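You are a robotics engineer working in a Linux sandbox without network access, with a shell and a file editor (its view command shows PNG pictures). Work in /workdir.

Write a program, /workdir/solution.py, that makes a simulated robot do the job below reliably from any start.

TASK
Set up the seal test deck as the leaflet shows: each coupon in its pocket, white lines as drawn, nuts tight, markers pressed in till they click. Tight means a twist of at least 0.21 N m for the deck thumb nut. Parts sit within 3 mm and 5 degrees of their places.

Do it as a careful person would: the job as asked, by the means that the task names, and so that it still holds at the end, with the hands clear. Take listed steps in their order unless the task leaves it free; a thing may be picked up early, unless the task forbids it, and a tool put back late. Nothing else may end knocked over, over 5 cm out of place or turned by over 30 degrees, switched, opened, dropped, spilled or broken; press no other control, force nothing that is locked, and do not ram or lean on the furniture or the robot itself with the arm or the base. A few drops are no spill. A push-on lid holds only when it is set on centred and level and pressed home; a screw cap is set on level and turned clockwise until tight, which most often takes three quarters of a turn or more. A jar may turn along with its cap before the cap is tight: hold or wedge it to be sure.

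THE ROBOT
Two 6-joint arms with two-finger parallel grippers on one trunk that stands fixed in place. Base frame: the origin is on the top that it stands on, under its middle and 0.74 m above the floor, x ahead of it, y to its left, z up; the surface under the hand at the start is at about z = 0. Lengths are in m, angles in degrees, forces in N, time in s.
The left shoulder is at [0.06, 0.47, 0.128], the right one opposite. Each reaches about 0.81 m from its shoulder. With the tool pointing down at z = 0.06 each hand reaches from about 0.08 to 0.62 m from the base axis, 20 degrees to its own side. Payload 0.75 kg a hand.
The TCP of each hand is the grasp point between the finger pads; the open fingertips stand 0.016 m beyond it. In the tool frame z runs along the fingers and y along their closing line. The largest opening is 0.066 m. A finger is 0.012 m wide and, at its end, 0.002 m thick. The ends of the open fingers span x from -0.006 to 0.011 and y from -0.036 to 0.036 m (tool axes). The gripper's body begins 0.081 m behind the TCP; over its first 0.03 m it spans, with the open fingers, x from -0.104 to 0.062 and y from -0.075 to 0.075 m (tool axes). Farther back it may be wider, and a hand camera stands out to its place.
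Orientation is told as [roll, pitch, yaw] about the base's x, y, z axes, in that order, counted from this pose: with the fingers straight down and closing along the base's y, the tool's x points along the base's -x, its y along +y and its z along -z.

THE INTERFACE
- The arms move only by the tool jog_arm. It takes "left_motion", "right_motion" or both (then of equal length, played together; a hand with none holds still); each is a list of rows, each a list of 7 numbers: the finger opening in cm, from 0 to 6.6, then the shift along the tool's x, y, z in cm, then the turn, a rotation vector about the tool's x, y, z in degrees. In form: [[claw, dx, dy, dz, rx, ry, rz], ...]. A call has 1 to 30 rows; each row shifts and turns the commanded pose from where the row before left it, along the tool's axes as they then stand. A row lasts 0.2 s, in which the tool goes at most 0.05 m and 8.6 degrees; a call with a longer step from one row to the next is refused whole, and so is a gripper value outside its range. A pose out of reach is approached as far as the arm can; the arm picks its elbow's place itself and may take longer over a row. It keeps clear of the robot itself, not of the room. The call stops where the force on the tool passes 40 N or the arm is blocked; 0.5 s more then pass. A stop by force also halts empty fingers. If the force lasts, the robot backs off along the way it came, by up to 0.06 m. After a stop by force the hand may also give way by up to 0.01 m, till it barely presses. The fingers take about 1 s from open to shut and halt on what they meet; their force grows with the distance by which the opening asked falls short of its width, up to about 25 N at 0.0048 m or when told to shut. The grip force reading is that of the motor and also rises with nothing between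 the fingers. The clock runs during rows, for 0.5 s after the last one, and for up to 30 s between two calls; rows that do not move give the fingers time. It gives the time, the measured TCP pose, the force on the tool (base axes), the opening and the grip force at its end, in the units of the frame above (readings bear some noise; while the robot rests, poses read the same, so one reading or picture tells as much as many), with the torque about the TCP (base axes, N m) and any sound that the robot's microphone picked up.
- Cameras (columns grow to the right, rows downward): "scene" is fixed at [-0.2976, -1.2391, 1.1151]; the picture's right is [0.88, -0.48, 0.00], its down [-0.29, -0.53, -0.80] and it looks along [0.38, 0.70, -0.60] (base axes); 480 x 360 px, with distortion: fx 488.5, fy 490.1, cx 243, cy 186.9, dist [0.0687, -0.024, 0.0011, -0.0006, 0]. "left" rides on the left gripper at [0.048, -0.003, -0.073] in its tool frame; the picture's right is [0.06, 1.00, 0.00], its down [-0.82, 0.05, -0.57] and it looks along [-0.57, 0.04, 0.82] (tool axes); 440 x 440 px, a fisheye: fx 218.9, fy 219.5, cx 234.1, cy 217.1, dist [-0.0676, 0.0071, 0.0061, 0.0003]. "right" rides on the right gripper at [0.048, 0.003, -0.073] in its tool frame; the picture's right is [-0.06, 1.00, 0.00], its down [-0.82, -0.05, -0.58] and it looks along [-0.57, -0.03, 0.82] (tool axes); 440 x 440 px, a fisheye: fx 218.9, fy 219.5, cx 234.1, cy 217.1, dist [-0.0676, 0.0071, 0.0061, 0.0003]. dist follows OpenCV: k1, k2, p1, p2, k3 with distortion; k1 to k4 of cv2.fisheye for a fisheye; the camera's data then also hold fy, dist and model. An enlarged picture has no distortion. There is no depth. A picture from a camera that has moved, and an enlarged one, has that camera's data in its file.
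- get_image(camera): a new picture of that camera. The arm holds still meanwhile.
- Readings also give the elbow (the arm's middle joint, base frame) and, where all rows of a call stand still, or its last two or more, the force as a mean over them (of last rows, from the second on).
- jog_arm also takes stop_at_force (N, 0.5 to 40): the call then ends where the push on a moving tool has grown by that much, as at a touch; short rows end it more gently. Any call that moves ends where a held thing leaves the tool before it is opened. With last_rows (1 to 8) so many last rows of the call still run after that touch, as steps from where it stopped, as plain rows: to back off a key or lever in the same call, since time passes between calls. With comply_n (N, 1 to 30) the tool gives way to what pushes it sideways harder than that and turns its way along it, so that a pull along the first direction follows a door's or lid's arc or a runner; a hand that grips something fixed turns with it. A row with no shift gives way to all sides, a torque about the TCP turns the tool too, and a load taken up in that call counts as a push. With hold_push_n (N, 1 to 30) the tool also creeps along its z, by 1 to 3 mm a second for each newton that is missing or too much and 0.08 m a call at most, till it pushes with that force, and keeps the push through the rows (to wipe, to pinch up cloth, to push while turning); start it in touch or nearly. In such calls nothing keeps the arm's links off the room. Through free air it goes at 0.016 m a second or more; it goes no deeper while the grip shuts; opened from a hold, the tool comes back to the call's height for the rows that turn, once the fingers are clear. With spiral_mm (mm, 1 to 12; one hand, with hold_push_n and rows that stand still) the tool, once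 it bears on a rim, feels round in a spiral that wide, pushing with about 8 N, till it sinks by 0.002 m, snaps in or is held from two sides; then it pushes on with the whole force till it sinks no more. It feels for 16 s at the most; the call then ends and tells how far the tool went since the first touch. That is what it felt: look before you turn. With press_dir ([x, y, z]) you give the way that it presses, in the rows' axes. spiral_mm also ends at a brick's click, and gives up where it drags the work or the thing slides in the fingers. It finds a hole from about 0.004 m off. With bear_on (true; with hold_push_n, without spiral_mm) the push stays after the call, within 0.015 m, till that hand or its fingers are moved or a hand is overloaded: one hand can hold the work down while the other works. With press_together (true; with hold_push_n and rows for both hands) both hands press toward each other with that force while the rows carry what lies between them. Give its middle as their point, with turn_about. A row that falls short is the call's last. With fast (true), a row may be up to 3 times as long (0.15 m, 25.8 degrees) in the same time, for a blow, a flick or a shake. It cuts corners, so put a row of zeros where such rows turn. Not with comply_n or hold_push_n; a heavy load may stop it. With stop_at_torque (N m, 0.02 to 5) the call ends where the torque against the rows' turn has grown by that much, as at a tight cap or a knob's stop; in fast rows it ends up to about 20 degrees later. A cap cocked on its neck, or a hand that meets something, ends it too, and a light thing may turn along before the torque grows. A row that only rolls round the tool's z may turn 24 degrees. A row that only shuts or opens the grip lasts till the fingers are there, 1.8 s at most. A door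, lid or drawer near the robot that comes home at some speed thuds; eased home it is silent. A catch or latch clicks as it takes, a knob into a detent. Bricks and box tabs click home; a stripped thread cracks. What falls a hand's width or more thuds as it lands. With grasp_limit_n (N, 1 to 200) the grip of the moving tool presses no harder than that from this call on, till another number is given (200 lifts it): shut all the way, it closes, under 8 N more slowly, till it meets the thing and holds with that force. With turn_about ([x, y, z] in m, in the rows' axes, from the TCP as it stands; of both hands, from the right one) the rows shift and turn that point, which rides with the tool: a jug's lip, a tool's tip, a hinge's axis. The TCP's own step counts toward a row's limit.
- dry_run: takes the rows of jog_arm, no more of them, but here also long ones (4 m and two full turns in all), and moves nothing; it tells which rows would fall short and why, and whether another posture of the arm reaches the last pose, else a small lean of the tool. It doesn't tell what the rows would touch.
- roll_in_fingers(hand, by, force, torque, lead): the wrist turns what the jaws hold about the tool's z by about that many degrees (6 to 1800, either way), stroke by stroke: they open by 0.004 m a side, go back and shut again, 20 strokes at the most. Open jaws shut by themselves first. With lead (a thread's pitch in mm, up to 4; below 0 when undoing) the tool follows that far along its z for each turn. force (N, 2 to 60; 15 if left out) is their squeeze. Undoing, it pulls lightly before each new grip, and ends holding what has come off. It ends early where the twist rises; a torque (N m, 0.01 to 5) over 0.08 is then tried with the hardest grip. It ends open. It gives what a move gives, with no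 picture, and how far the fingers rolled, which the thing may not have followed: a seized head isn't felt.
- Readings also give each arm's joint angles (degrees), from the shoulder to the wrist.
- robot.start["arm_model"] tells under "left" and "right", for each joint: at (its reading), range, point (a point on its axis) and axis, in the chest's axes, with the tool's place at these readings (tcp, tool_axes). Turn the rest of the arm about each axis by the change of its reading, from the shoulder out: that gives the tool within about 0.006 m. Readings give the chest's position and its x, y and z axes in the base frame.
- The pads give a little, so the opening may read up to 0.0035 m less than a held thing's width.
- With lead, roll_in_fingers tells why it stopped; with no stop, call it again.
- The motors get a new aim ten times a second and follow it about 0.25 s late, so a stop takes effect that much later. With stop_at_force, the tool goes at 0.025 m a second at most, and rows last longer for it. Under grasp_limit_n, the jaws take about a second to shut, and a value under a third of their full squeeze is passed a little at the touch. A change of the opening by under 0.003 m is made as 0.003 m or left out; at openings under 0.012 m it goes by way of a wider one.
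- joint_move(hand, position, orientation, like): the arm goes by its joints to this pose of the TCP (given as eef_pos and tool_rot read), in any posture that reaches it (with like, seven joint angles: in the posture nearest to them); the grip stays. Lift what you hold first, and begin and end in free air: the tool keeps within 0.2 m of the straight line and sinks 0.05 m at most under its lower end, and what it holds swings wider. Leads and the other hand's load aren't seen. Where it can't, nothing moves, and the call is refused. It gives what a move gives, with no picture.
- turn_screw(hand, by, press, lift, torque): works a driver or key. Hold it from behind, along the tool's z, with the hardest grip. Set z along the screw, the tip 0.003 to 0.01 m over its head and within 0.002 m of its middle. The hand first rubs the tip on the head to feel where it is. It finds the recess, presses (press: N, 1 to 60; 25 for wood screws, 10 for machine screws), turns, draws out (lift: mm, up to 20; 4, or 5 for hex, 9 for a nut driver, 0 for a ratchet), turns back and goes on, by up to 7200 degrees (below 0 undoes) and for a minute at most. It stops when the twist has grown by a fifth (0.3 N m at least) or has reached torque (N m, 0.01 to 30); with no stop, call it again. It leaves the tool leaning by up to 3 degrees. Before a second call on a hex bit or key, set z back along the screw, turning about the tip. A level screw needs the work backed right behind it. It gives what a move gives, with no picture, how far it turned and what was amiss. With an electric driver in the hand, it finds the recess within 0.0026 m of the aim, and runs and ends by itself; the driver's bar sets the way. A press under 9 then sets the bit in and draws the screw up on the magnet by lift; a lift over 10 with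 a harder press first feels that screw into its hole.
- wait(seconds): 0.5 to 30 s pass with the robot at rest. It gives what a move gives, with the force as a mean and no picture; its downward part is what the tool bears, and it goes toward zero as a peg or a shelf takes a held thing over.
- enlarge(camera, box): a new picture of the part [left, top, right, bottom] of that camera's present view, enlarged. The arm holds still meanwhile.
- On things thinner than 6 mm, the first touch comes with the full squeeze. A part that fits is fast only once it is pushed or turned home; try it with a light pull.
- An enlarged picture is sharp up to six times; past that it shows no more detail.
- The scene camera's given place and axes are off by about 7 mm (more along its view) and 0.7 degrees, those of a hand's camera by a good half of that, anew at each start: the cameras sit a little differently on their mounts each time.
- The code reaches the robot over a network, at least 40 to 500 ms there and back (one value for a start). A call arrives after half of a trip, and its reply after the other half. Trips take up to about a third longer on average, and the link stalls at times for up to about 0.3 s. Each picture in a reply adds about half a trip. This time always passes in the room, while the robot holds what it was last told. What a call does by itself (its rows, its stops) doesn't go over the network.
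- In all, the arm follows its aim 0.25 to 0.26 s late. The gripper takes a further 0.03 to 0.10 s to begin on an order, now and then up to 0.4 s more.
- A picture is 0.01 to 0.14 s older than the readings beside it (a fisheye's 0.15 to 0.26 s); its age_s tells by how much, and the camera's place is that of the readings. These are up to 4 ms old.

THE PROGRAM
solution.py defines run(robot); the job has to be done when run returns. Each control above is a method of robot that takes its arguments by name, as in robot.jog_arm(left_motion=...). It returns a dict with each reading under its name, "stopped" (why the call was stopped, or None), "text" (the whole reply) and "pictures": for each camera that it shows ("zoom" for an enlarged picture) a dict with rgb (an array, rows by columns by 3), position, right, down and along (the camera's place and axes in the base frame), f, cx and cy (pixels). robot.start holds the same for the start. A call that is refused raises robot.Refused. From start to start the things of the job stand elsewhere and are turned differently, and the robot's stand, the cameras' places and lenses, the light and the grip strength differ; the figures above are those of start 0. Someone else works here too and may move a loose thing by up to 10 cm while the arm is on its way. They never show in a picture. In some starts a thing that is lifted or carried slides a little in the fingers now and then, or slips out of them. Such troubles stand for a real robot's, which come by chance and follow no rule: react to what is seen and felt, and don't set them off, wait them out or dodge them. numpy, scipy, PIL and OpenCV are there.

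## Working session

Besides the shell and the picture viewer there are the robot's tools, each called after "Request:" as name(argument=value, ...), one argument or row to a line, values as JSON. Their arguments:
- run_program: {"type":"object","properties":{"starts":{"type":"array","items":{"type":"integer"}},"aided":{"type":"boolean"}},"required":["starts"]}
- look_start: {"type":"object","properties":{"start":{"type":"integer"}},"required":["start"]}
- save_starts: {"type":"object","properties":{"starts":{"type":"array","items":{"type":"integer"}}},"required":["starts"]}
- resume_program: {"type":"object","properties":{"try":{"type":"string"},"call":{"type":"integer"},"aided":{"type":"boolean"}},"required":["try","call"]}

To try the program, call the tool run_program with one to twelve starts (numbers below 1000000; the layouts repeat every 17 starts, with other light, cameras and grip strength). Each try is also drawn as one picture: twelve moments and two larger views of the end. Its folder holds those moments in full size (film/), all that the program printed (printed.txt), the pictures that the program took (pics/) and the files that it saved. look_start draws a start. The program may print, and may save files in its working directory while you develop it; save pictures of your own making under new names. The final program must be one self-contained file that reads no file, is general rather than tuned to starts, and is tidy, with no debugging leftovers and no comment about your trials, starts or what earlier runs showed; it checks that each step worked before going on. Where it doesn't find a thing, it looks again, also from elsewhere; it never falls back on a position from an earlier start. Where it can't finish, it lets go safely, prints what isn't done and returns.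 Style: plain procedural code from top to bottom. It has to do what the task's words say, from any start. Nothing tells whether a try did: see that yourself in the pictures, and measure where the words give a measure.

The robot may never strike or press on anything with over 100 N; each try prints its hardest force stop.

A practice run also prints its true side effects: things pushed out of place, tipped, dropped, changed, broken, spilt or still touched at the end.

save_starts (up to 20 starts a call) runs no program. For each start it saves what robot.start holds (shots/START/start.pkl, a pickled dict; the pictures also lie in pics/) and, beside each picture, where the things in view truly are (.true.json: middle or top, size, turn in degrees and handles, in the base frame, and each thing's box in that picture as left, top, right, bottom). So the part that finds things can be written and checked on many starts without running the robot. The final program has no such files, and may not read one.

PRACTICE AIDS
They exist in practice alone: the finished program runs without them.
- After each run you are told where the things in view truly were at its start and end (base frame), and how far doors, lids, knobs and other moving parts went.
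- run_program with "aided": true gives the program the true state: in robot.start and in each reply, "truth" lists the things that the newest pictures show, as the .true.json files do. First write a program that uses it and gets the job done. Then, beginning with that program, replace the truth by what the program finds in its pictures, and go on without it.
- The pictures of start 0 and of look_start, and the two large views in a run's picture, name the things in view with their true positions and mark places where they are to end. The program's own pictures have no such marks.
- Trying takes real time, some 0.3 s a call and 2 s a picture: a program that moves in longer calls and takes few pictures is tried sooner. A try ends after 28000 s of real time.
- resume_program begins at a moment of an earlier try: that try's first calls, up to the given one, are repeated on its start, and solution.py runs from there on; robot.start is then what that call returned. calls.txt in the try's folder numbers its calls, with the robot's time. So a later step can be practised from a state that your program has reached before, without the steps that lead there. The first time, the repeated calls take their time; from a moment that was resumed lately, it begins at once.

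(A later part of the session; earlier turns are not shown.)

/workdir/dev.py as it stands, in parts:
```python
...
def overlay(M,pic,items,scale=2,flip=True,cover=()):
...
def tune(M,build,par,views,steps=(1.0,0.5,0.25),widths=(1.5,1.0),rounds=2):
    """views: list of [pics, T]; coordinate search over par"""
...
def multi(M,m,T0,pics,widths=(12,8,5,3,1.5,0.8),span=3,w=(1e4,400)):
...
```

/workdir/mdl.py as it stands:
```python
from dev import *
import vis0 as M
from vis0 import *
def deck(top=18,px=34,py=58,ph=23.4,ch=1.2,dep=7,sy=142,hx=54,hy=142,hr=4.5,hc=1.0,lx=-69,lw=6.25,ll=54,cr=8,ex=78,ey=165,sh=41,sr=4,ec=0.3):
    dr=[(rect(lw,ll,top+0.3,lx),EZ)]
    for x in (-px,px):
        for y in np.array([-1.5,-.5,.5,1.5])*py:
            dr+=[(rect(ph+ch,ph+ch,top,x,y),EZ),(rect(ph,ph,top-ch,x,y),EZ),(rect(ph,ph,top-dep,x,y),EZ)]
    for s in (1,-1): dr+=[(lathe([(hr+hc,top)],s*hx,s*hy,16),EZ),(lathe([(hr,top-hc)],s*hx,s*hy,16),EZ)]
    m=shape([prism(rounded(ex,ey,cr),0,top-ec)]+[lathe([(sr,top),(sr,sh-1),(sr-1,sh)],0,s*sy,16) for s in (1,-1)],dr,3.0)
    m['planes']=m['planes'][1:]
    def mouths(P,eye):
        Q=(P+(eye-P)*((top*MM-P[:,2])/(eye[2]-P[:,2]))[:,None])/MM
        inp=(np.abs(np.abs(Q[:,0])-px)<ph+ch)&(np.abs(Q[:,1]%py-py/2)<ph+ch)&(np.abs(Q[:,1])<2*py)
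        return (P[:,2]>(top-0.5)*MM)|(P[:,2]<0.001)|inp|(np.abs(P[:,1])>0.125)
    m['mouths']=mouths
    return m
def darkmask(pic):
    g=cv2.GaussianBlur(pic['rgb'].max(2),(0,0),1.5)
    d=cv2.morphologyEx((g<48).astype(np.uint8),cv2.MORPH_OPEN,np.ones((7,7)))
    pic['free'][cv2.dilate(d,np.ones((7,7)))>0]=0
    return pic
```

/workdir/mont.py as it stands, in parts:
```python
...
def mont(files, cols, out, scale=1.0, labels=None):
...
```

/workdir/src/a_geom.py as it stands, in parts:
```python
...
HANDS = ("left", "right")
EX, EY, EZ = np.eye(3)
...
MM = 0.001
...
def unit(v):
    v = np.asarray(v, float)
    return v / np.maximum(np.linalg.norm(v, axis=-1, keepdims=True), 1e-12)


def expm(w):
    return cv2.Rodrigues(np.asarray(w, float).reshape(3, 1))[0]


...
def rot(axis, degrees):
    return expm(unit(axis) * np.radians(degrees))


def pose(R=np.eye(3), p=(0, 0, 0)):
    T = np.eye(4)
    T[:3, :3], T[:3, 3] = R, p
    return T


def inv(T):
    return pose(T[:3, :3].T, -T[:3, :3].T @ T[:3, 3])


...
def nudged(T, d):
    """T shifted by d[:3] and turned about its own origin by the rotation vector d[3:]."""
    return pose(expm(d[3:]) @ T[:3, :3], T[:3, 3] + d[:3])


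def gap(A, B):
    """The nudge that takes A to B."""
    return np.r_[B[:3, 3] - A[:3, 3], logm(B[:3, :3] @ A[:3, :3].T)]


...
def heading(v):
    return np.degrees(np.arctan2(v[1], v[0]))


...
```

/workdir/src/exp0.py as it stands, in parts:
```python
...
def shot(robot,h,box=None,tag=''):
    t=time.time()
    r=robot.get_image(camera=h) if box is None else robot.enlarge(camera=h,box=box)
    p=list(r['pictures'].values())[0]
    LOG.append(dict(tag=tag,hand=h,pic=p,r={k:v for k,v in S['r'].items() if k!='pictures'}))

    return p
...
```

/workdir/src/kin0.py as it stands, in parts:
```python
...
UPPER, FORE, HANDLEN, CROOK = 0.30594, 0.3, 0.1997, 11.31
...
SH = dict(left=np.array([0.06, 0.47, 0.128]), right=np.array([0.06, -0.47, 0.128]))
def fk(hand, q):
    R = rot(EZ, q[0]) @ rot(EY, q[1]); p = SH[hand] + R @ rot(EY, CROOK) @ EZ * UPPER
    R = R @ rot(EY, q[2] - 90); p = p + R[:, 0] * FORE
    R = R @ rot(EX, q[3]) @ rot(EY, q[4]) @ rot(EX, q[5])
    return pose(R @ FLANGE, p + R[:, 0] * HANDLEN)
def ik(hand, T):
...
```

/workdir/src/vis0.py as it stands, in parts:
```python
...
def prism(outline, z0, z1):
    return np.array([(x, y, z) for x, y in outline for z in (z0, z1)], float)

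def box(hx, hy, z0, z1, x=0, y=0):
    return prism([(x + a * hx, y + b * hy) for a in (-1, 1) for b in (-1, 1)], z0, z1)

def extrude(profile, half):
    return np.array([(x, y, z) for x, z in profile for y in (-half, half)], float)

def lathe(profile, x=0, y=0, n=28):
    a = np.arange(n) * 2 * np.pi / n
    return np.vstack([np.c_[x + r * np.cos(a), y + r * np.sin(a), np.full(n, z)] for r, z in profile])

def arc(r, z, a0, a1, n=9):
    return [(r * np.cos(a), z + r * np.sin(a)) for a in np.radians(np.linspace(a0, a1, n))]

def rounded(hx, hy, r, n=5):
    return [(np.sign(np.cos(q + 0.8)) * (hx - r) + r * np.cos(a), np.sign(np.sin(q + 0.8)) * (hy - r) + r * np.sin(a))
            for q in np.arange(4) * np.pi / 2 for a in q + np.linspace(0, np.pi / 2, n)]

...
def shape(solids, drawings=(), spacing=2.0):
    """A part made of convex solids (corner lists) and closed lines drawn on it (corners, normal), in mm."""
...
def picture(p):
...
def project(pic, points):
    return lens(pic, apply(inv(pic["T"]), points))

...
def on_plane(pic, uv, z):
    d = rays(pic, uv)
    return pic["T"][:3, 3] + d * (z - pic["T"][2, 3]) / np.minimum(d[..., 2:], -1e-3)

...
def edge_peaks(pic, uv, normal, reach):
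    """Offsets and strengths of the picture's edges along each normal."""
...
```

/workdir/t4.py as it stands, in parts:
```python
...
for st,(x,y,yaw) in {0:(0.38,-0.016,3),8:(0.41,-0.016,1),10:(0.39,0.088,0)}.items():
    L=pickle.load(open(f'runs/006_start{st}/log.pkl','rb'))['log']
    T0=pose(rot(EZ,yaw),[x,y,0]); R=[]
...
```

```bash
cd /workdir; cat > t5.py <<'EOF'
from mdl import *
from kin0 import *
from scipy.optimize import least_squares
out=pickle.load(open('cal.pkl','rb'))
def mount(h):
    s=1 if h=='left' else -1
    al=unit([-0.5736,0.0344*s,0.8184]); r=unit(np.array([0.06*s,0.9982,0])); r=unit(r-al*(r@al))
    return pose(np.c_[r,np.cross(al,r),al],[0.048,-0.003*s,-0.0732])
def frames(h,q):
    R=rot(EZ,q[0]); ax=[EZ,R[:,1]]; pt=[SH[h],SH[h]]
    R=R@rot(EY,q[1]); e=SH[h]+R@rot(EY,CROOK)@EZ*UPPER; ax.append(R[:,1]); pt.append(e)
    R=R@rot(EY,q[2]-90); w=e+R[:,0]*FORE; ax.append(R[:,0]); pt.append(w)
    R=R@rot(EX,q[3]); ax.append(R[:,1]); pt.append(w)
    R=R@rot(EY,q[4]); ax.append(R[:,0]); pt.append(w)
    R=R@rot(EX,q[5])
    coms=[(1,(SH[h]+e)/2,0.8),(2,(e+w)/2,0.7),(5,w+R[:,0]*0.09+R[:,2]*0.01,0.7)]
    tau=np.array([sum(m*9.8*ax[j]@np.cross(c-pt[j],-EZ) for k,c,m in coms if k>=j) for j in range(6)])
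    return np.array(ax),np.array(pt),tau
def model(h,T,q,tau,sg,p,kind):
    dq=np.zeros(6); 
    if 'o' in kind: dq+=p[0:6]
    if 'g' in kind: dq+=p[6:12]*tau
    if 'b' in kind: dq+=p[24:30]*sg
    T2=fk(h,q+dq)@inv(fk(h,q))@T
    if 'm' in kind: T2=T2@pose(expm(np.radians(p[15:18])),p[12:15]*1e-3)
    if 'w' in kind: T2=nudged(T2,np.r_[p[18:21]*1e-3,np.radians(p[21:24])])
    return T2
if __name__=='__main__':
  for st,(T0,R) in out.items():
    for h in HANDS:
        D=[r for r in R if r['hand']==h and r['s']>0.33]
        Mt=mount(h); last=None
        for r in D:
            r['Tr']=r['C']@inv(Mt); r['q']=ik(h,r['Tr']); r['Tt']=r['Ct']@inv(Mt); r['tau']=frames(h,r['q'])[2]
            r['sg']=np.zeros(6) if last is None else np.sign(r['q']-last); last=r['q']
        for kind in ('om','ogm','ogmw','ogmwb'):
            def res(p):
                return np.r_[np.concatenate([gap(model(h,r['Tr'],r['q'],r['tau'],r['sg'],p,kind),r['Tt'])*[1e3,1e3,1e3,200,200,200] for r in D]),p*0.1]
            s=least_squares(res,np.zeros(30),loss='soft_l1')
            e=res(s.x)[:-30].reshape(-1,6)*[1,1,1,.286,.286,.286]
            print(st,h,len(D),kind,'rms',np.round(np.sqrt((e**2).mean(0)),2))
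            if kind in('ogm',): print('     o',np.round(s.x[:6],2),'g',np.round(s.x[6:12],2),'m',np.round(s.x[12:18],1))
            if kind=='ogmwb': print('     b',np.round(s.x[24:],2),'w',np.round(s.x[18:24],1))
EOF
time python3 t5.py
```

```text
0 left 22 om rms [0.82 0.82 0.55 0.26 0.25 0.11]
0 left 22 ogm rms [0.8  0.84 0.57 0.23 0.24 0.1 ]
     o [-0.47  0.05  0.08  1.13 -0.82 -0.68] g [ 0.    0.01  0.09  0.69 -0.35  0.25] m [-3.3  1.9  3.7 -0.3  0.4 -0.7]
0 left 22 ogmw rms [0.7  0.81 0.59 0.2  0.24 0.1 ]
0 left 22 ogmwb rms [0.74 0.79 0.59 0.2  0.23 0.11]
     b [-0.02 -0.01 -0.03 -0.04 -0.02 -0.01] w [ 2.9  0.4  0.3 -0.2 -0.   0.1]
0 right 22 om rms [1.21 1.28 1.17 0.35 0.22 0.17]
0 right 22 ogm rms [0.99 1.03 0.78 0.37 0.25 0.17]
     o [-0.72 -1.18  1.54  2.49 -1.5  -1.36] g [-0.    0.1  -0.12  1.7   0.37 -0.26] m [-6.  -2.6  1.6  0.1 -0.1 -1.4]
0 right 22 ogmw rms [0.88 0.84 0.73 0.35 0.22 0.17]
0 right 22 ogmwb rms [0.84 0.89 0.66 0.33 0.21 0.14]
     b [ 0.03 -0.03 -0.08 -0.08 -0.05 -0.1 ] w [-1.4 -3.4 -0.3  0.  -0.1 -0. ]
8 left 22 om rms [2.32 1.34 3.3  0.52 1.04 0.22]
8 left 22 ogm rms [2.31 1.31 2.99 0.61 1.01 0.21]
     o [ 3.02  1.24 -2.95 -5.78  3.15  0.87] g [ 0.   -0.12  0.6   0.04  0.28  0.48] m [-7.5  1.4  6.9  0.2  0.2  0.9]
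8 left 22 ogmw rms [2.2  0.8  3.13 0.27 1.09 0.2 ]
8 left 22 ogmwb rms [2.22 0.8  3.14 0.26 1.09 0.21]
     b [ 0.02  0.01 -0.02 -0.02 -0.05 -0.01] w [10.8  3.3 -8.8 -0.6  1.   0.1]
8 right 22 om rms [0.47 0.83 1.15 0.24 0.3  0.12]
8 right 22 ogm rms [0.47 0.81 1.11 0.22 0.29 0.14]
     o [ 1.55  1.44  1.13 -4.35 -0.6   0.43] g [-0.   -0.05 -0.43 -0.49 -0.6  -0.15] m [ 0.2 -2.5  4.5 -0.2  0.4  0.4]
8 right 22 ogmw rms [0.37 0.7  0.59 0.22 0.25 0.11]
8 right 22 ogmwb rms [0.42 0.7  0.55 0.22 0.21 0.11]
     b [-0.02 -0.01 -0.01 -0.11  0.05 -0.06] w [ 1.3  3.   3.2  0.1 -1.2  0.6]
10 left 22 om rms [1.17 1.41 0.99 0.31 0.41 0.22]
10 left 22 ogm rms [1.07 1.27 0.95 0.31 0.4  0.17]
     o [ 0.04 -0.51  0.56 -1.12 -0.88  1.02] g [ 0.    0.07 -0.03  1.02 -0.52  0.31] m [-2.9 -4.1  4.1 -0.1 -0.1  1. ]
10 left 22 ogmw rms [0.99 1.16 0.92 0.31 0.37 0.12]
10 left 22 ogmwb rms [0.99 1.16 0.79 0.31 0.36 0.12]
     b [ 0.02  0.   -0.07 -0.05 -0.05  0.05] w [-1.8 -1.  -1.4 -0.7 -0.   0.5]
10 right 22 om rms [0.61 1.33 1.   0.16 0.28 0.13]
10 right 22 ogm rms [0.59 1.21 0.68 0.17 0.25 0.1 ]
     o [ 0.68 -1.75  1.07 -0.12 -2.5   1.09] g [-0.    0.11  0.12  0.98 -0.08  0.12] m [-2.4 -0.2  4.3  0.  -0.2  1.1]
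10 right 22 ogmw rms [0.42 0.54 0.39 0.13 0.23 0.07]
10 right 22 ogmwb rms [0.44 0.52 0.4  0.13 0.22 0.07]
     b [ 0.01 -0.01 -0.01 -0.03  0.   -0.01] w [-3.8 -3.1  3.3  0.5  0.6 -0.3]
real	1m2.396s
user	1m1.720s
sys	0m0.130s
```

```bash
cd /workdir; cat > t6.py <<'EOF'
from t5 import *
def fingers(w=66,x0=-6,x1=6,t=1.5,a0=-26,a1=28,yi=4.5,yo=27,zb=-34,yi1=4.5,yo0=22):
    S=[]
    for s in (1,-1):
        c=np.array([(x0,0,16),(x1,0,16),(x0,t,16),(x1,t,16),(a0,yi,zb),(a1,yi1,zb),(a0,yo0,zb),(a1,yo,zb)],float)
        c[:,1]=s*(c[:,1]+w/2); S.append(c)
    m=shape(S,(),1.5); m['edges']=m['edges'][m['edges'][:,2]>-0.025]; m['edges'][:,12]=0
    return m
if __name__=='__main__':
    L=pickle.load(open('runs/005_start0/log.pkl','rb'))['log']
    Mt=mount('left'); ims=[]
    for i,w in ((84,66),(85,66),(87,45),(89,30),(91,10),(88,30)):
        pic=picture(L[i]['pic']); pic['T']=pose(expm(np.radians([-.3,.4,0])),[-0.0033,0.0019,0.0037])@Mt
        ims.append(overlay(M,pic,[(fingers(w),np.eye(4))],1.5))
    mont(ims,3,'v/a.png')
EOF
python3 t6.py
```

```text
(no output)
```

View /workdir/v/a.png

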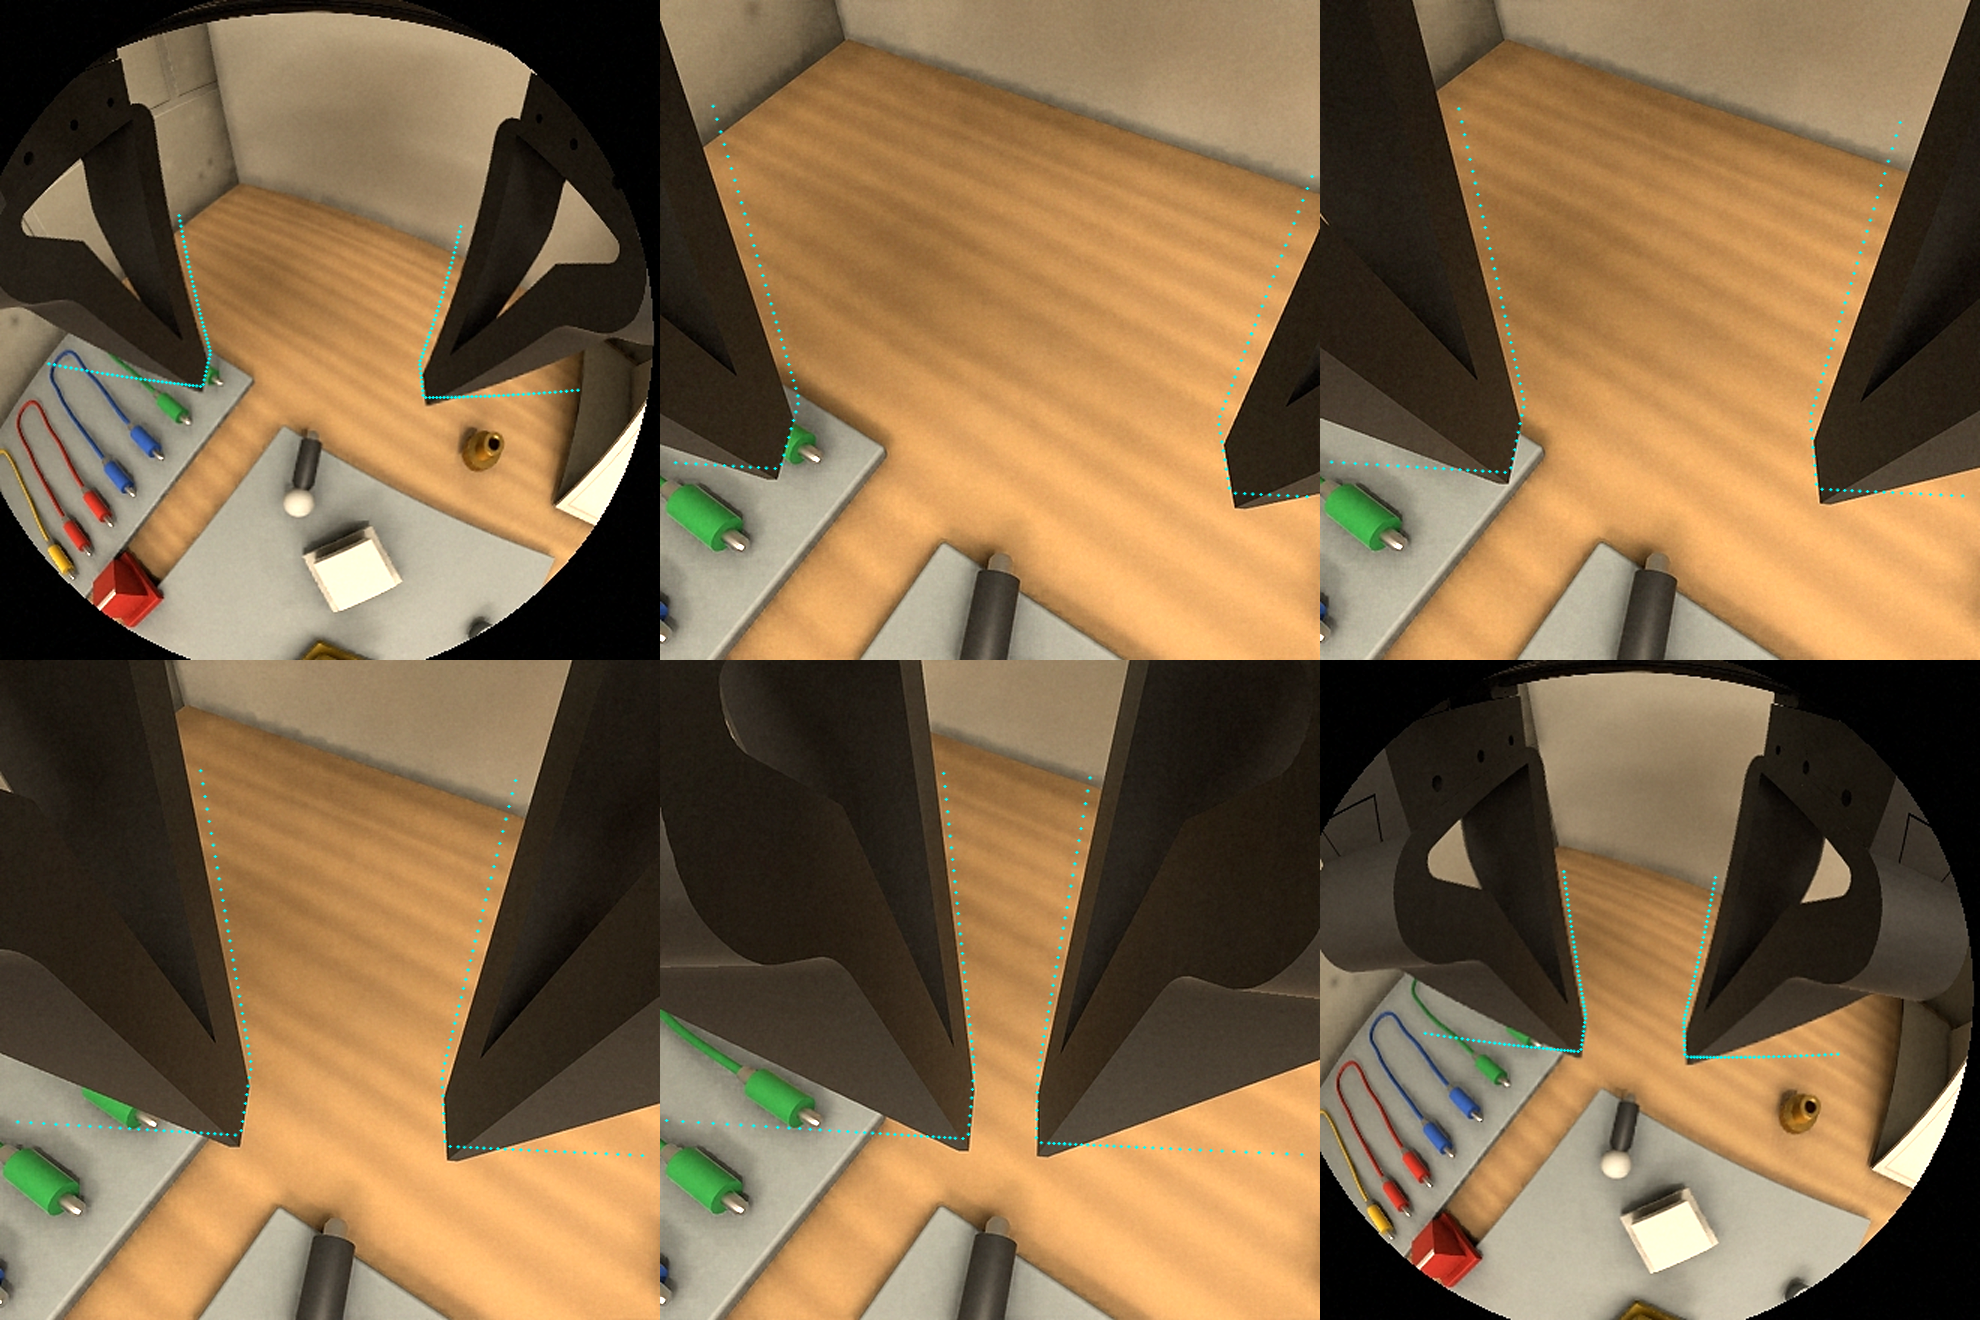

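```bash
cd /workdir; cat > t7.py <<'EOF'
from t5 import *
sets=[]
L=pickle.load(open('runs/005_start0/log.pkl','rb'))['log']
S0=[(picture(L[i]['pic']),w) for i,w in ((84,66),(85,66),(86,45),(87,45),(89,30),(91,10),(88,30))]
kin={(0,'left'):[-3.3,1.9,3.7],(0,'right'):[-6,-2.6,1.6],(8,'left'):[-7.5,1.4,6.9],(8,'right'):[.2,-2.5,4.5],(10,'left'):[-2.9,-4.1,4.1],(10,'right'):[-2.4,-.2,4.3]}
for st in (0,8,10):
    L=pickle.load(open(f'runs/006_start{st}/log.pkl','rb'))['log']
    for h in HANDS:
        P=[(picture(l['pic']),66) for l in L if l['tag'].startswith('fing') and l['hand']==h]
        if st==0 and h=='left': P+=S0
        sets.append((h,P,kin[st,h]))
for st in (1,2,3,4,5,6,7,9,11,12,13,14,15,16):
    s=pickle.load(open(f'shots/{st}/start.pkl','rb'))
    for h in HANDS: sets.append((h,[(picture(s['pictures'][h]),66)],None))
def poly(g,w):
    x0,x1,t,a0,yi,a1,yo,zt=g; P=[];Q=[]
    for s in (1,-1):
        c=np.array([(a0,yi,-34),(x0,0,zt),(x1,0,zt),(x1,t,zt),(a1,yo,-34)]); c[:,1]=s*(c[:,1]+w/2)
        for a,b,u in ((c[1],c[0],np.linspace(.04,.9,20)),(c[1],c[2],np.linspace(.15,.85,8)),(c[3],c[4],np.linspace(.04,.6,20))):
            P.append(a+u[:,None]*(b-a)); Q.append(np.tile(unit(b-a),(len(u),1)))
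    return np.vstack(P)*MM,np.vstack(Q)
def cam(h,m): 
    T=mount(h); return pose(expm(np.radians(m[3:]))@T[:3,:3],T[:3,3]+m[:3]*MM)
g=np.array([-5,7,1.0,-26,7,20,27,16.]); ms=np.zeros((len(sets),6)); ms[:,:3]=[-1,0,2]
for it,reach in enumerate((22,22,12,8,5,4,3,3)):
    obs=[]
    for k,(h,P,_) in enumerate(sets):
        for pic,w in P:
            pic['T']=cam(h,ms[k]); X,t=poly(g,w); uv=project(pic,X); n=unit(project(pic,X+1e-4*t)-uv)[:,::-1]*[1,-1]
            off,stg=edge_peaks(pic,uv,n,int(reach*pic['f'][0]/219)+1)
            ok=(stg[:,0]>0.7)&(np.abs(uv-220).max(1)<212)
            obs.append((k,h,pic,w,uv+n*off[:,:1],n,ok))
    def res(p):
        g=p[:8]; ms=p[8:].reshape(-1,6); r=[]
        for k,h,pic,w,tg,n,ok in obs:
            pic['T']=cam(h,ms[k]); r.append(((project(pic,poly(g,w)[0])-tg)*n).sum(1)*ok)
        return np.r_[np.concatenate(r),(ms/[3,3,3,.35,.35,.35]).ravel(),(g[7]-16)*100,(g[0]+6)*100]
    s=least_squares(res,np.r_[g,ms.ravel()],loss='cauchy',f_scale=max(reach/6,.5),max_nfev=6)
    g=s.x[:8]; ms=s.x[8:].reshape(-1,6); print(np.round(g,2),np.median(np.abs(s.fun[s.fun!=0])))
print(np.round(ms[:6],2),[k for _,_,k in sets[:6]]); print(ms.mean(0),ms.std(0))
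EOF
time python3 t7.py
```

```text
[ -1.93   8.81   1.3  -25.09   8.84  17.99  26.43  15.95] 1.6122876953160787
[ -1.34   8.9    1.12 -22.59   6.46  18.36  26.3   16.57] 0.8121243213258194
[ -1.32   8.74   1.07 -22.52   6.51  18.35  26.29  16.55] 0.7651455819461377
[ -1.31   8.8    1.09 -22.51   6.51  18.37  26.3   16.58] 0.6520016658245893
[ -1.54   8.61   0.67 -19.03   4.72  18.41  25.22  17.21] 0.3025306076257199
[ -1.55   8.65   0.68 -19.03   4.72  18.43  25.23  17.24] 0.2510064295808381
[ -1.33   8.61   1.39 -19.21   4.84  19.12  23.1   17.15] 0.1499575606441903
[ -1.33   8.6    1.42 -19.21   4.84  19.11  23.1   17.15] 0.12822171477737712
[[-3.22  1.58  4.71 -0.2   0.31 -0.42]
 [-5.57 -3.11  1.86  0.14  0.19  0.51]
 [-5.94 -0.51  6.01  0.12  0.11 -0.62]
 [-0.22 -2.7   7.84 -0.02  0.37  0.47]
 [-2.65 -4.01  5.74 -0.03 -0.21 -0.18]
 [-2.21 -1.36  3.89  0.14 -0.1  -0.14]] [[-3.3, 1.9, 3.7], [-6, -2.6, 1.6], [-7.5, 1.4, 6.9], [0.2, -2.5, 4.5], [-2.9, -4.1, 4.1], [-2.4, -0.2, 4.3]]
[-1.2924  0.2177  2.1477 -0.2471 -0.0803  0.127 ] [2.7324 2.1107 3.1156 0.6445 0.4213 0.3908]
real	1m7.991s
user	1m10.324s
sys	0m0.637s
```

```bash
cd /workdir; cat > t8.py <<'EOF'
from mdl import *
L=pickle.load(open('runs/005_start0/log.pkl','rb'))['log']
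def line(x0,z0,x1,z1,b): 
    n=unit([-(z1-z0),0,x1-x0]); return [([(x0,-b,z0),(x1,-b,z1),(x1,b,z1),(x0,b,z0)],n)]
def base(t): return box(23,23,0,t)
def flat(t=7,b=17,h=30): return shape([base(t),box(b,b,t,h)])
def ramp(t=7,b=17,lo=16,h=40,l0=12,l1=16):
    z=lambda x: lo+(h-lo)*(x+b)/(2*b)+0.4
    return shape([base(t),extrude([(-b,t),(b,t),(b,h),(-b,lo)],b)],line(l0,z(l0),l1,z(l1),b))
def dome(t=7,b=17,lo=20,r=16,h=36): return shape([base(t),box(b,b,t,lo),lathe(arc(r,h-r,0,89))])
def cone(t=7,b=17,lo=20,r=16,r1=2.5,h=38): return shape([base(t),box(b,b,t,lo),lathe([(r,lo),(r1,h)])])
def barrel(t=7,b=17,h=37,l=2): return shape([base(t),extrude([(-b,t),(b,t)]+arc(b,h-b,0,180,15),b)],line(-l,h+.3,l,h+.3,b))
def step(t=7,b=17,lo=24,h=38,x=0,l0=12,l1=16): return shape([base(t),box(b,b,t,lo),extrude([(x,lo),(b,lo),(b,h),(x,h)],b)],line(l0,h+.3,l1,h+.3,b))
def groove(t=7,b=17,lo=24,h=36,l=2,lz=26): return shape([base(t)]+[extrude([(0,t),(s*b,t),(s*b,h),(0,lo)],b) for s in (1,-1)],line(-l,lz,l,lz,b))
def ridge(t=7,b=17,lo=24,h=38,l=2,lz=38): return shape([base(t),extrude([(-b,t),(b,t),(b,lo),(0,h),(-b,lo)],b)],line(-l,lz,l,lz,b))
if __name__=='__main__':
    import inspect
    tr={t['name']:t for t in json.load(open('shots/0/pics/000_scene.true.json'))['things']}
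    ims=[]
    for n in ('step','groove','dome','ridge','barrel','flat','ramp','cone'):
        f=globals()[n]; par={k:v.default for k,v in inspect.signature(f).parameters.items()}; m=f(); t=tr[n+' coupon']; views=[]
        for i,l in enumerate(L):
            if l['tag']!=n: continue
            pic=darkmask(picture(l['pic'])) if n not in('ramp','groove','step') else picture(l['pic'])
            best=None
            for k in range(4 if n in('ramp','step') else 2):
                T0=pose(rot(EZ,t['yaw']+90*k),np.array(t['centre'])-[0,0,t['size'][2]/2])
                r=multi(M,m,T0,[pic],(20,14,9,5,3,2,1.5),span=1.5,w=(1e3,10))
                if best is None or r[1]>best[1]: best=r+(k,)
            print(n,i,round(best[1],2),best[3],np.round(best[0][:3,3]-T0[:3,3],4),round(heading(best[0][:3,0])))
            views.append([[pic],best[0]])
        par=tune(M,f,par,views,widths=(2,),steps=(2,1,.5,.25))
        ims+=[overlay(M,v[0][0],[(f(**par),v[1])],1.0) for v in views]
    mont(ims,6,'v/a.png',0.75)
EOF
time python3 t8.py
```

```text
step 15 0.65 0 [0.0045 0.0027 0.0019] 74
step 17 0.77 0 [-0.0076 -0.004  -0.0069] 75
step 19 0.62 0 [-0.0021 -0.0046 -0.0015] 74
0.749 {'t': 7, 'b': 17, 'lo': 23.5, 'h': 37.75, 'x': 0, 'l0': 11.5, 'l1': 16.25}
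groove 21 0.57 0 [0.004  0.0009 0.0007] 99
groove 23 0.57 0 [-0.0063 -0.008  -0.0068] 101
groove 25 0.54 0 [-0.0005 -0.0076 -0.0022] 100
0.667 {'t': 7.25, 'b': 17, 'lo': 26, 'h': 35.5, 'l': 0, 'lz': 26}
dome 27 0.67 1 [-0.0007  0.0002 -0.0005] 0
dome 29 0.62 0 [-0.0092 -0.0067 -0.0053] -89
dome 31 0.61 1 [-0.005  -0.0067 -0.0011] -1
0.716 {'t': 6.75, 'b': 17, 'lo': 19.25, 'r': 17, 'h': 35.5}
ridge 33 0.61 0 [0.0071 0.0048 0.0047] 169
ridge 35 0.66 0 [-0.006  -0.007  -0.0066] 170
ridge 37 0.54 0 [ 0.0011 -0.0051 -0.0002] 169
0.658 {'t': 7, 'b': 17, 'lo': 23.25, 'h': 39.25, 'l': 0, 'lz': 38}
barrel 45 0.77 0 [-0.0051  0.0001 -0.    ] -90
barrel 47 0.77 0 [-0.0025  0.0001  0.0048] -90
barrel 49 0.68 0 [-0.0056 -0.0023  0.0027] -90
0.796 {'t': 7.25, 'b': 17, 'h': 37, 'l': 2.25}
flat 51 0.81 0 [-0.0042 -0.0016  0.002 ] -32
flat 53 0.81 1 [-0.001   0.0004  0.0052] 57
flat 55 0.75 0 [-0.005  -0.0011  0.0039] -32
0.813 {'t': 6.5, 'b': 17, 'h': 29.0}
ramp 57 0.62 0 [-0.0073 -0.0071  0.0058] -94
ramp 59 0.63 0 [ 0.     -0.0048  0.0041] -94
ramp 61 0.69 0 [-0.0044 -0.0079  0.0054] -94
0.792 {'t': 6.75, 'b': 17, 'lo': 19.0, 'h': 39.0, 'l0': 12.5, 'l1': 16.5}
cone 63 0.65 0 [-0.0058  0.0024  0.0016] 151
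cone 65 0.58 1 [-0.0025  0.0008  0.0053] -119
cone 67 0.6 0 [-0.0062  0.0007  0.0037] 151
0.75 {'t': 6.25, 'b': 17, 'lo': 19, 'r': 16.75, 'r1': 3.0, 'h': 37.5}
real	0m24.048s
user	0m23.385s
sys	0m0.212s
```

View /workdir/v/a.png

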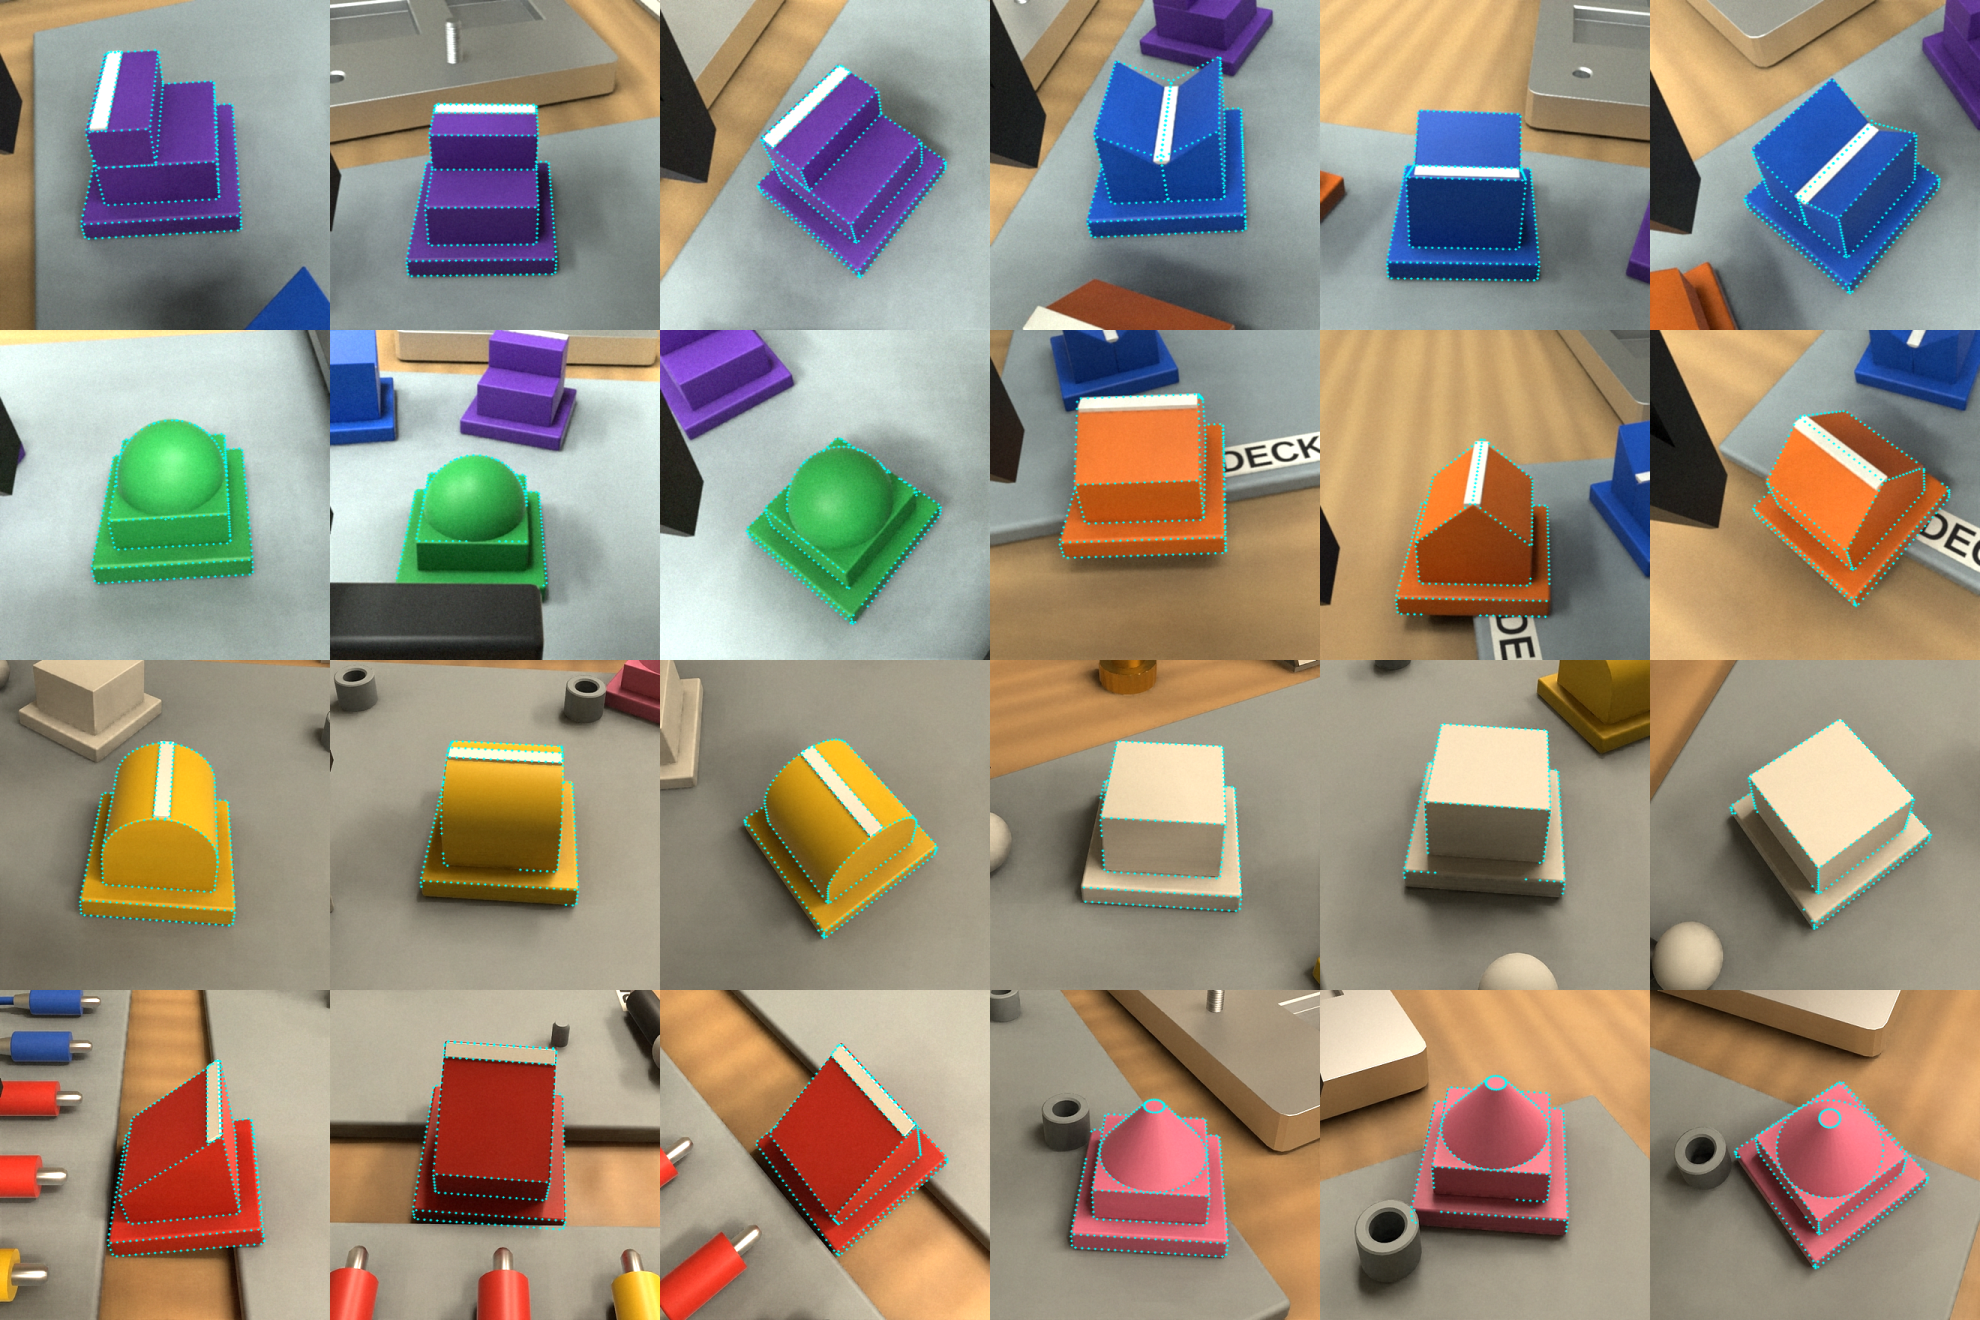

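```bash
cd /workdir; cat > t9.py <<'EOF'
from mdl import *
import inspect
L=pickle.load(open('runs/005_start0/log.pkl','rb'))['log']
def line(x0,z0,x1,z1,b): 
    n=unit([-(z1-z0),0,x1-x0]); return [([(x0,-b,z0),(x1,-b,z1),(x1,b,z1),(x0,b,z0)],n)]
b=17
def base(t,z0,bh): return box(bh,bh,z0,t)
def flat(t=7.5,z0=.5,bh=23): return shape([base(t,z0,bh),box(b,b,t,30)])
def ramp(t=7.5,z0=.5,bh=23,lo=20,l0=12.5,l1=16.5,h=40):
    z=lambda x: lo+(h-lo)*(x+b)/(2*b)+0.4
    return shape([base(t,z0,bh),extrude([(-b,t),(b,t),(b,h),(-b,lo)],b)],line(l0,z(l0),l1,z(l1),b))
def dome(t=7.5,z0=.5,bh=23,lo=20,r=17): return shape([base(t,z0,bh),box(b,b,t,lo),lathe(arc(r,36-r,4,89))])
def cone(t=7.5,z0=.5,bh=23,lo=20,r=17,r1=3): return shape([base(t,z0,bh),box(b,b,t,lo),lathe([(r,lo),(r1,38)])])
def barrel(t=7.5,z0=.5,bh=23,l=2.25): return shape([base(t,z0,bh),extrude([(-b,t),(b,t)]+arc(b,37-b,0,180,15),b)],line(-l,37.3,l,37.3,b))
def step(t=7.5,z0=.5,bh=23,lo=24,l0=11.5,l1=16.25): return shape([base(t,z0,bh),box(b,b,t,lo),extrude([(0,lo),(b,lo),(b,38),(0,38)],b)],line(l0,38.3,l1,38.3,b))
def groove(t=7.5,z0=.5,bh=23,lo=22,lz=24,h=36): return shape([base(t,z0,bh)]+[extrude([(0,t),(s*b,t),(s*b,h),(0,lo)],b) for s in (1,-1)],line(-2.2,lz,2.2,lz,b))
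def ridge(t=7.5,z0=.5,bh=23,lo=24,lz=38,h=38): return shape([base(t,z0,bh),extrude([(-b,t),(b,t),(b,lo),(0,h),(-b,lo)],b)],line(-2.2,lz,2.2,lz,b))
def nut(R=12,r=7.5,z=16,hr=4,R2=12): return shape([lathe([(r,0),(r,z)]),lathe([(R,z),(R,27)])],[(lathe([(hr,27)],n=16),EZ),(lathe([(hr,0)],n=16),-EZ)],1.5)
def marker(pr=4,pl=8,r=7,z1=36,z2=41,r2=4,B=9.5,pc=1.5): return shape([lathe([(pr-pc*.7,0),(pr,pc),(pr,pl)],n=20),lathe([(r,pl),(r,z1),(r2,z2)]),lathe(arc(B,58-B,-89,89,15))],(),1.5)
def bar(t=12,hx=24,hy=7,cr=5,hr=5,hp=142,top=54,w=15): return shape([prism(rounded(157,w,cr),0,t),box(hx,hy,t,top)],[(lathe([(hr,t)],s*hp,0,16),EZ) for s in (1,-1)],3)
tr=json.load(open('shots/0/pics/000_scene.true.json'))['things']
ims=[]
for n in ('step','groove','dome','ridge','barrel','flat','ramp','cone','nut','marker','bar'):
    f=globals()[n]; par={k:v.default for k,v in inspect.signature(f).parameters.items()}; m=f(); views=[]
    for i,l in enumerate(L):
        if l['tag']!=n: continue
        pic=picture(l['pic']); best=None
        c=on_plane(pic,[220,220],0.02)
        t=min([t for t in tr if n in t['name']],key=lambda t:np.linalg.norm(t['centre']-c))
        for k in range(4 if n=='marker' else 1):
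            R=rot(EZ,t['yaw']+90*k)@rot(EY,t['tilt'] if n in('nut','marker') else 0)
            T0=pose(R,np.array(t['centre'])-R[:,2]*t['size'][2]/2)
            pics=[pic]
            if n=='bar':
                pics=[picture(L[i-1]['pic']),pic]; pics[1]['T']=pics[0]['T']
            r=multi(M,m,T0,pics,(20,14,9,5,3,2,1.5) if n!='bar' else (10,6,4,2.5,1.5),span=1.5,w=(1e3,10) if n not in('bar',) else (1e4,1000))
            if best is None or r[1]>best[1]: best=r+(k,)
        if n in('nut','marker','bar'): print(n,i,round(best[1],2),best[3],np.round(best[0][:3,3]-T0[:3,3],4),best[0][:3,2],t['yaw'])
        views.append([pics,best[0]])
    print(n,end=' '); par=tune(M,f,par,views,widths=(2,),steps=(2,1,.5,.25))
    if n in ('groove','ridge','nut','marker','bar'): ims+=[overlay(M,v[0][-1],[(f(**par),v[1])],1.0) for v in views]
mont(ims,6,'v/a.png',0.75)
EOF
time python3 t9.py
```

```text
step 0.752 {'t': 7.25, 'z0': 0.0, 'bh': 23, 'lo': 23.5, 'l0': 11.5, 'l1': 16.25}
groove 0.735 {'t': 7.5, 'z0': 0.5, 'bh': 23, 'lo': 20.5, 'lz': 24.5, 'h': 36}
dome 0.679 {'t': 7.25, 'z0': 0.5, 'bh': 23, 'lo': 19.25, 'r': 17}
ridge 0.675 {'t': 7.5, 'z0': 0.5, 'bh': 23, 'lo': 24, 'lz': 38.5, 'h': 40}
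barrel 0.813 {'t': 7.25, 'z0': 0.5, 'bh': 23, 'l': 2.25}
flat 0.798 {'t': 7.5, 'z0': -0.25, 'bh': 23}
ramp 0.792 {'t': 7.25, 'z0': 0.5, 'bh': 23, 'lo': 19.75, 'l0': 12.5, 'l1': 16.5, 'h': 39.5}
cone 0.764 {'t': 7.0, 'z0': -0.75, 'bh': 23, 'lo': 19.5, 'r': 16.75, 'r1': 3}
nut 69 0.42 0 [-0.011   0.0072  0.0077] [ 0.0498 -0.0377 -0.998 ] 168.0
nut 71 0.47 0 [-0.0088  0.0028  0.0273] [ 0.0259 -0.0259 -0.9993] 168.0
nut 73 0.41 0 [-0.0085  0.0104  0.0093] [-0.0492  0.057   0.9972] -32.0
nut 75 0.7 0 [-0.0055  0.0011  0.0254] [0.017  0.0994 0.9949] -32.0
nut 0.618 {'R': 12, 'r': 7.0, 'z': 15.5, 'hr': 4.5, 'R2': 14}
marker 77 0.68 3 [-0.0135 -0.0032  0.0064] [-0.1136  0.9922  0.0505] -156.0
marker 79 0.69 3 [-0.011  -0.0067  0.0011] [-0.1331  0.9825  0.1304] -156.0
marker 81 0.64 3 [ 0.0009 -0.0095  0.0013] [-0.9241 -0.3391  0.176 ] -50.0
marker 83 0.62 3 [ 0.0024 -0.0121  0.0053] [-0.926  -0.3757  0.0377] -50.0
marker 0.767 {'pr': 4, 'pl': 6.75, 'r': 7, 'z1': 34.75, 'z2': 42.25, 'r2': 3.25, 'B': 9.5, 'pc': 0.0}
bar 39 0.58 0 [-0.0027 -0.0186 -0.0002] [0.0189 0.0426 0.9989] 0.0
bar 41 0.53 0 [0.0057 0.002  0.005 ] [-0.042  -0.0025  0.9991] 0.0
bar 43 0.65 0 [-0.0049  0.0039  0.0033] [0.0426 0.0399 0.9983] 0.0
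bar 0.651 {'t': 13, 'hx': 24.5, 'hy': 6.25, 'cr': 6, 'hr': 4, 'hp': 142.25, 'top': 55.75, 'w': 15}
real	0m33.364s
user	0m31.713s
sys	0m0.137s
```

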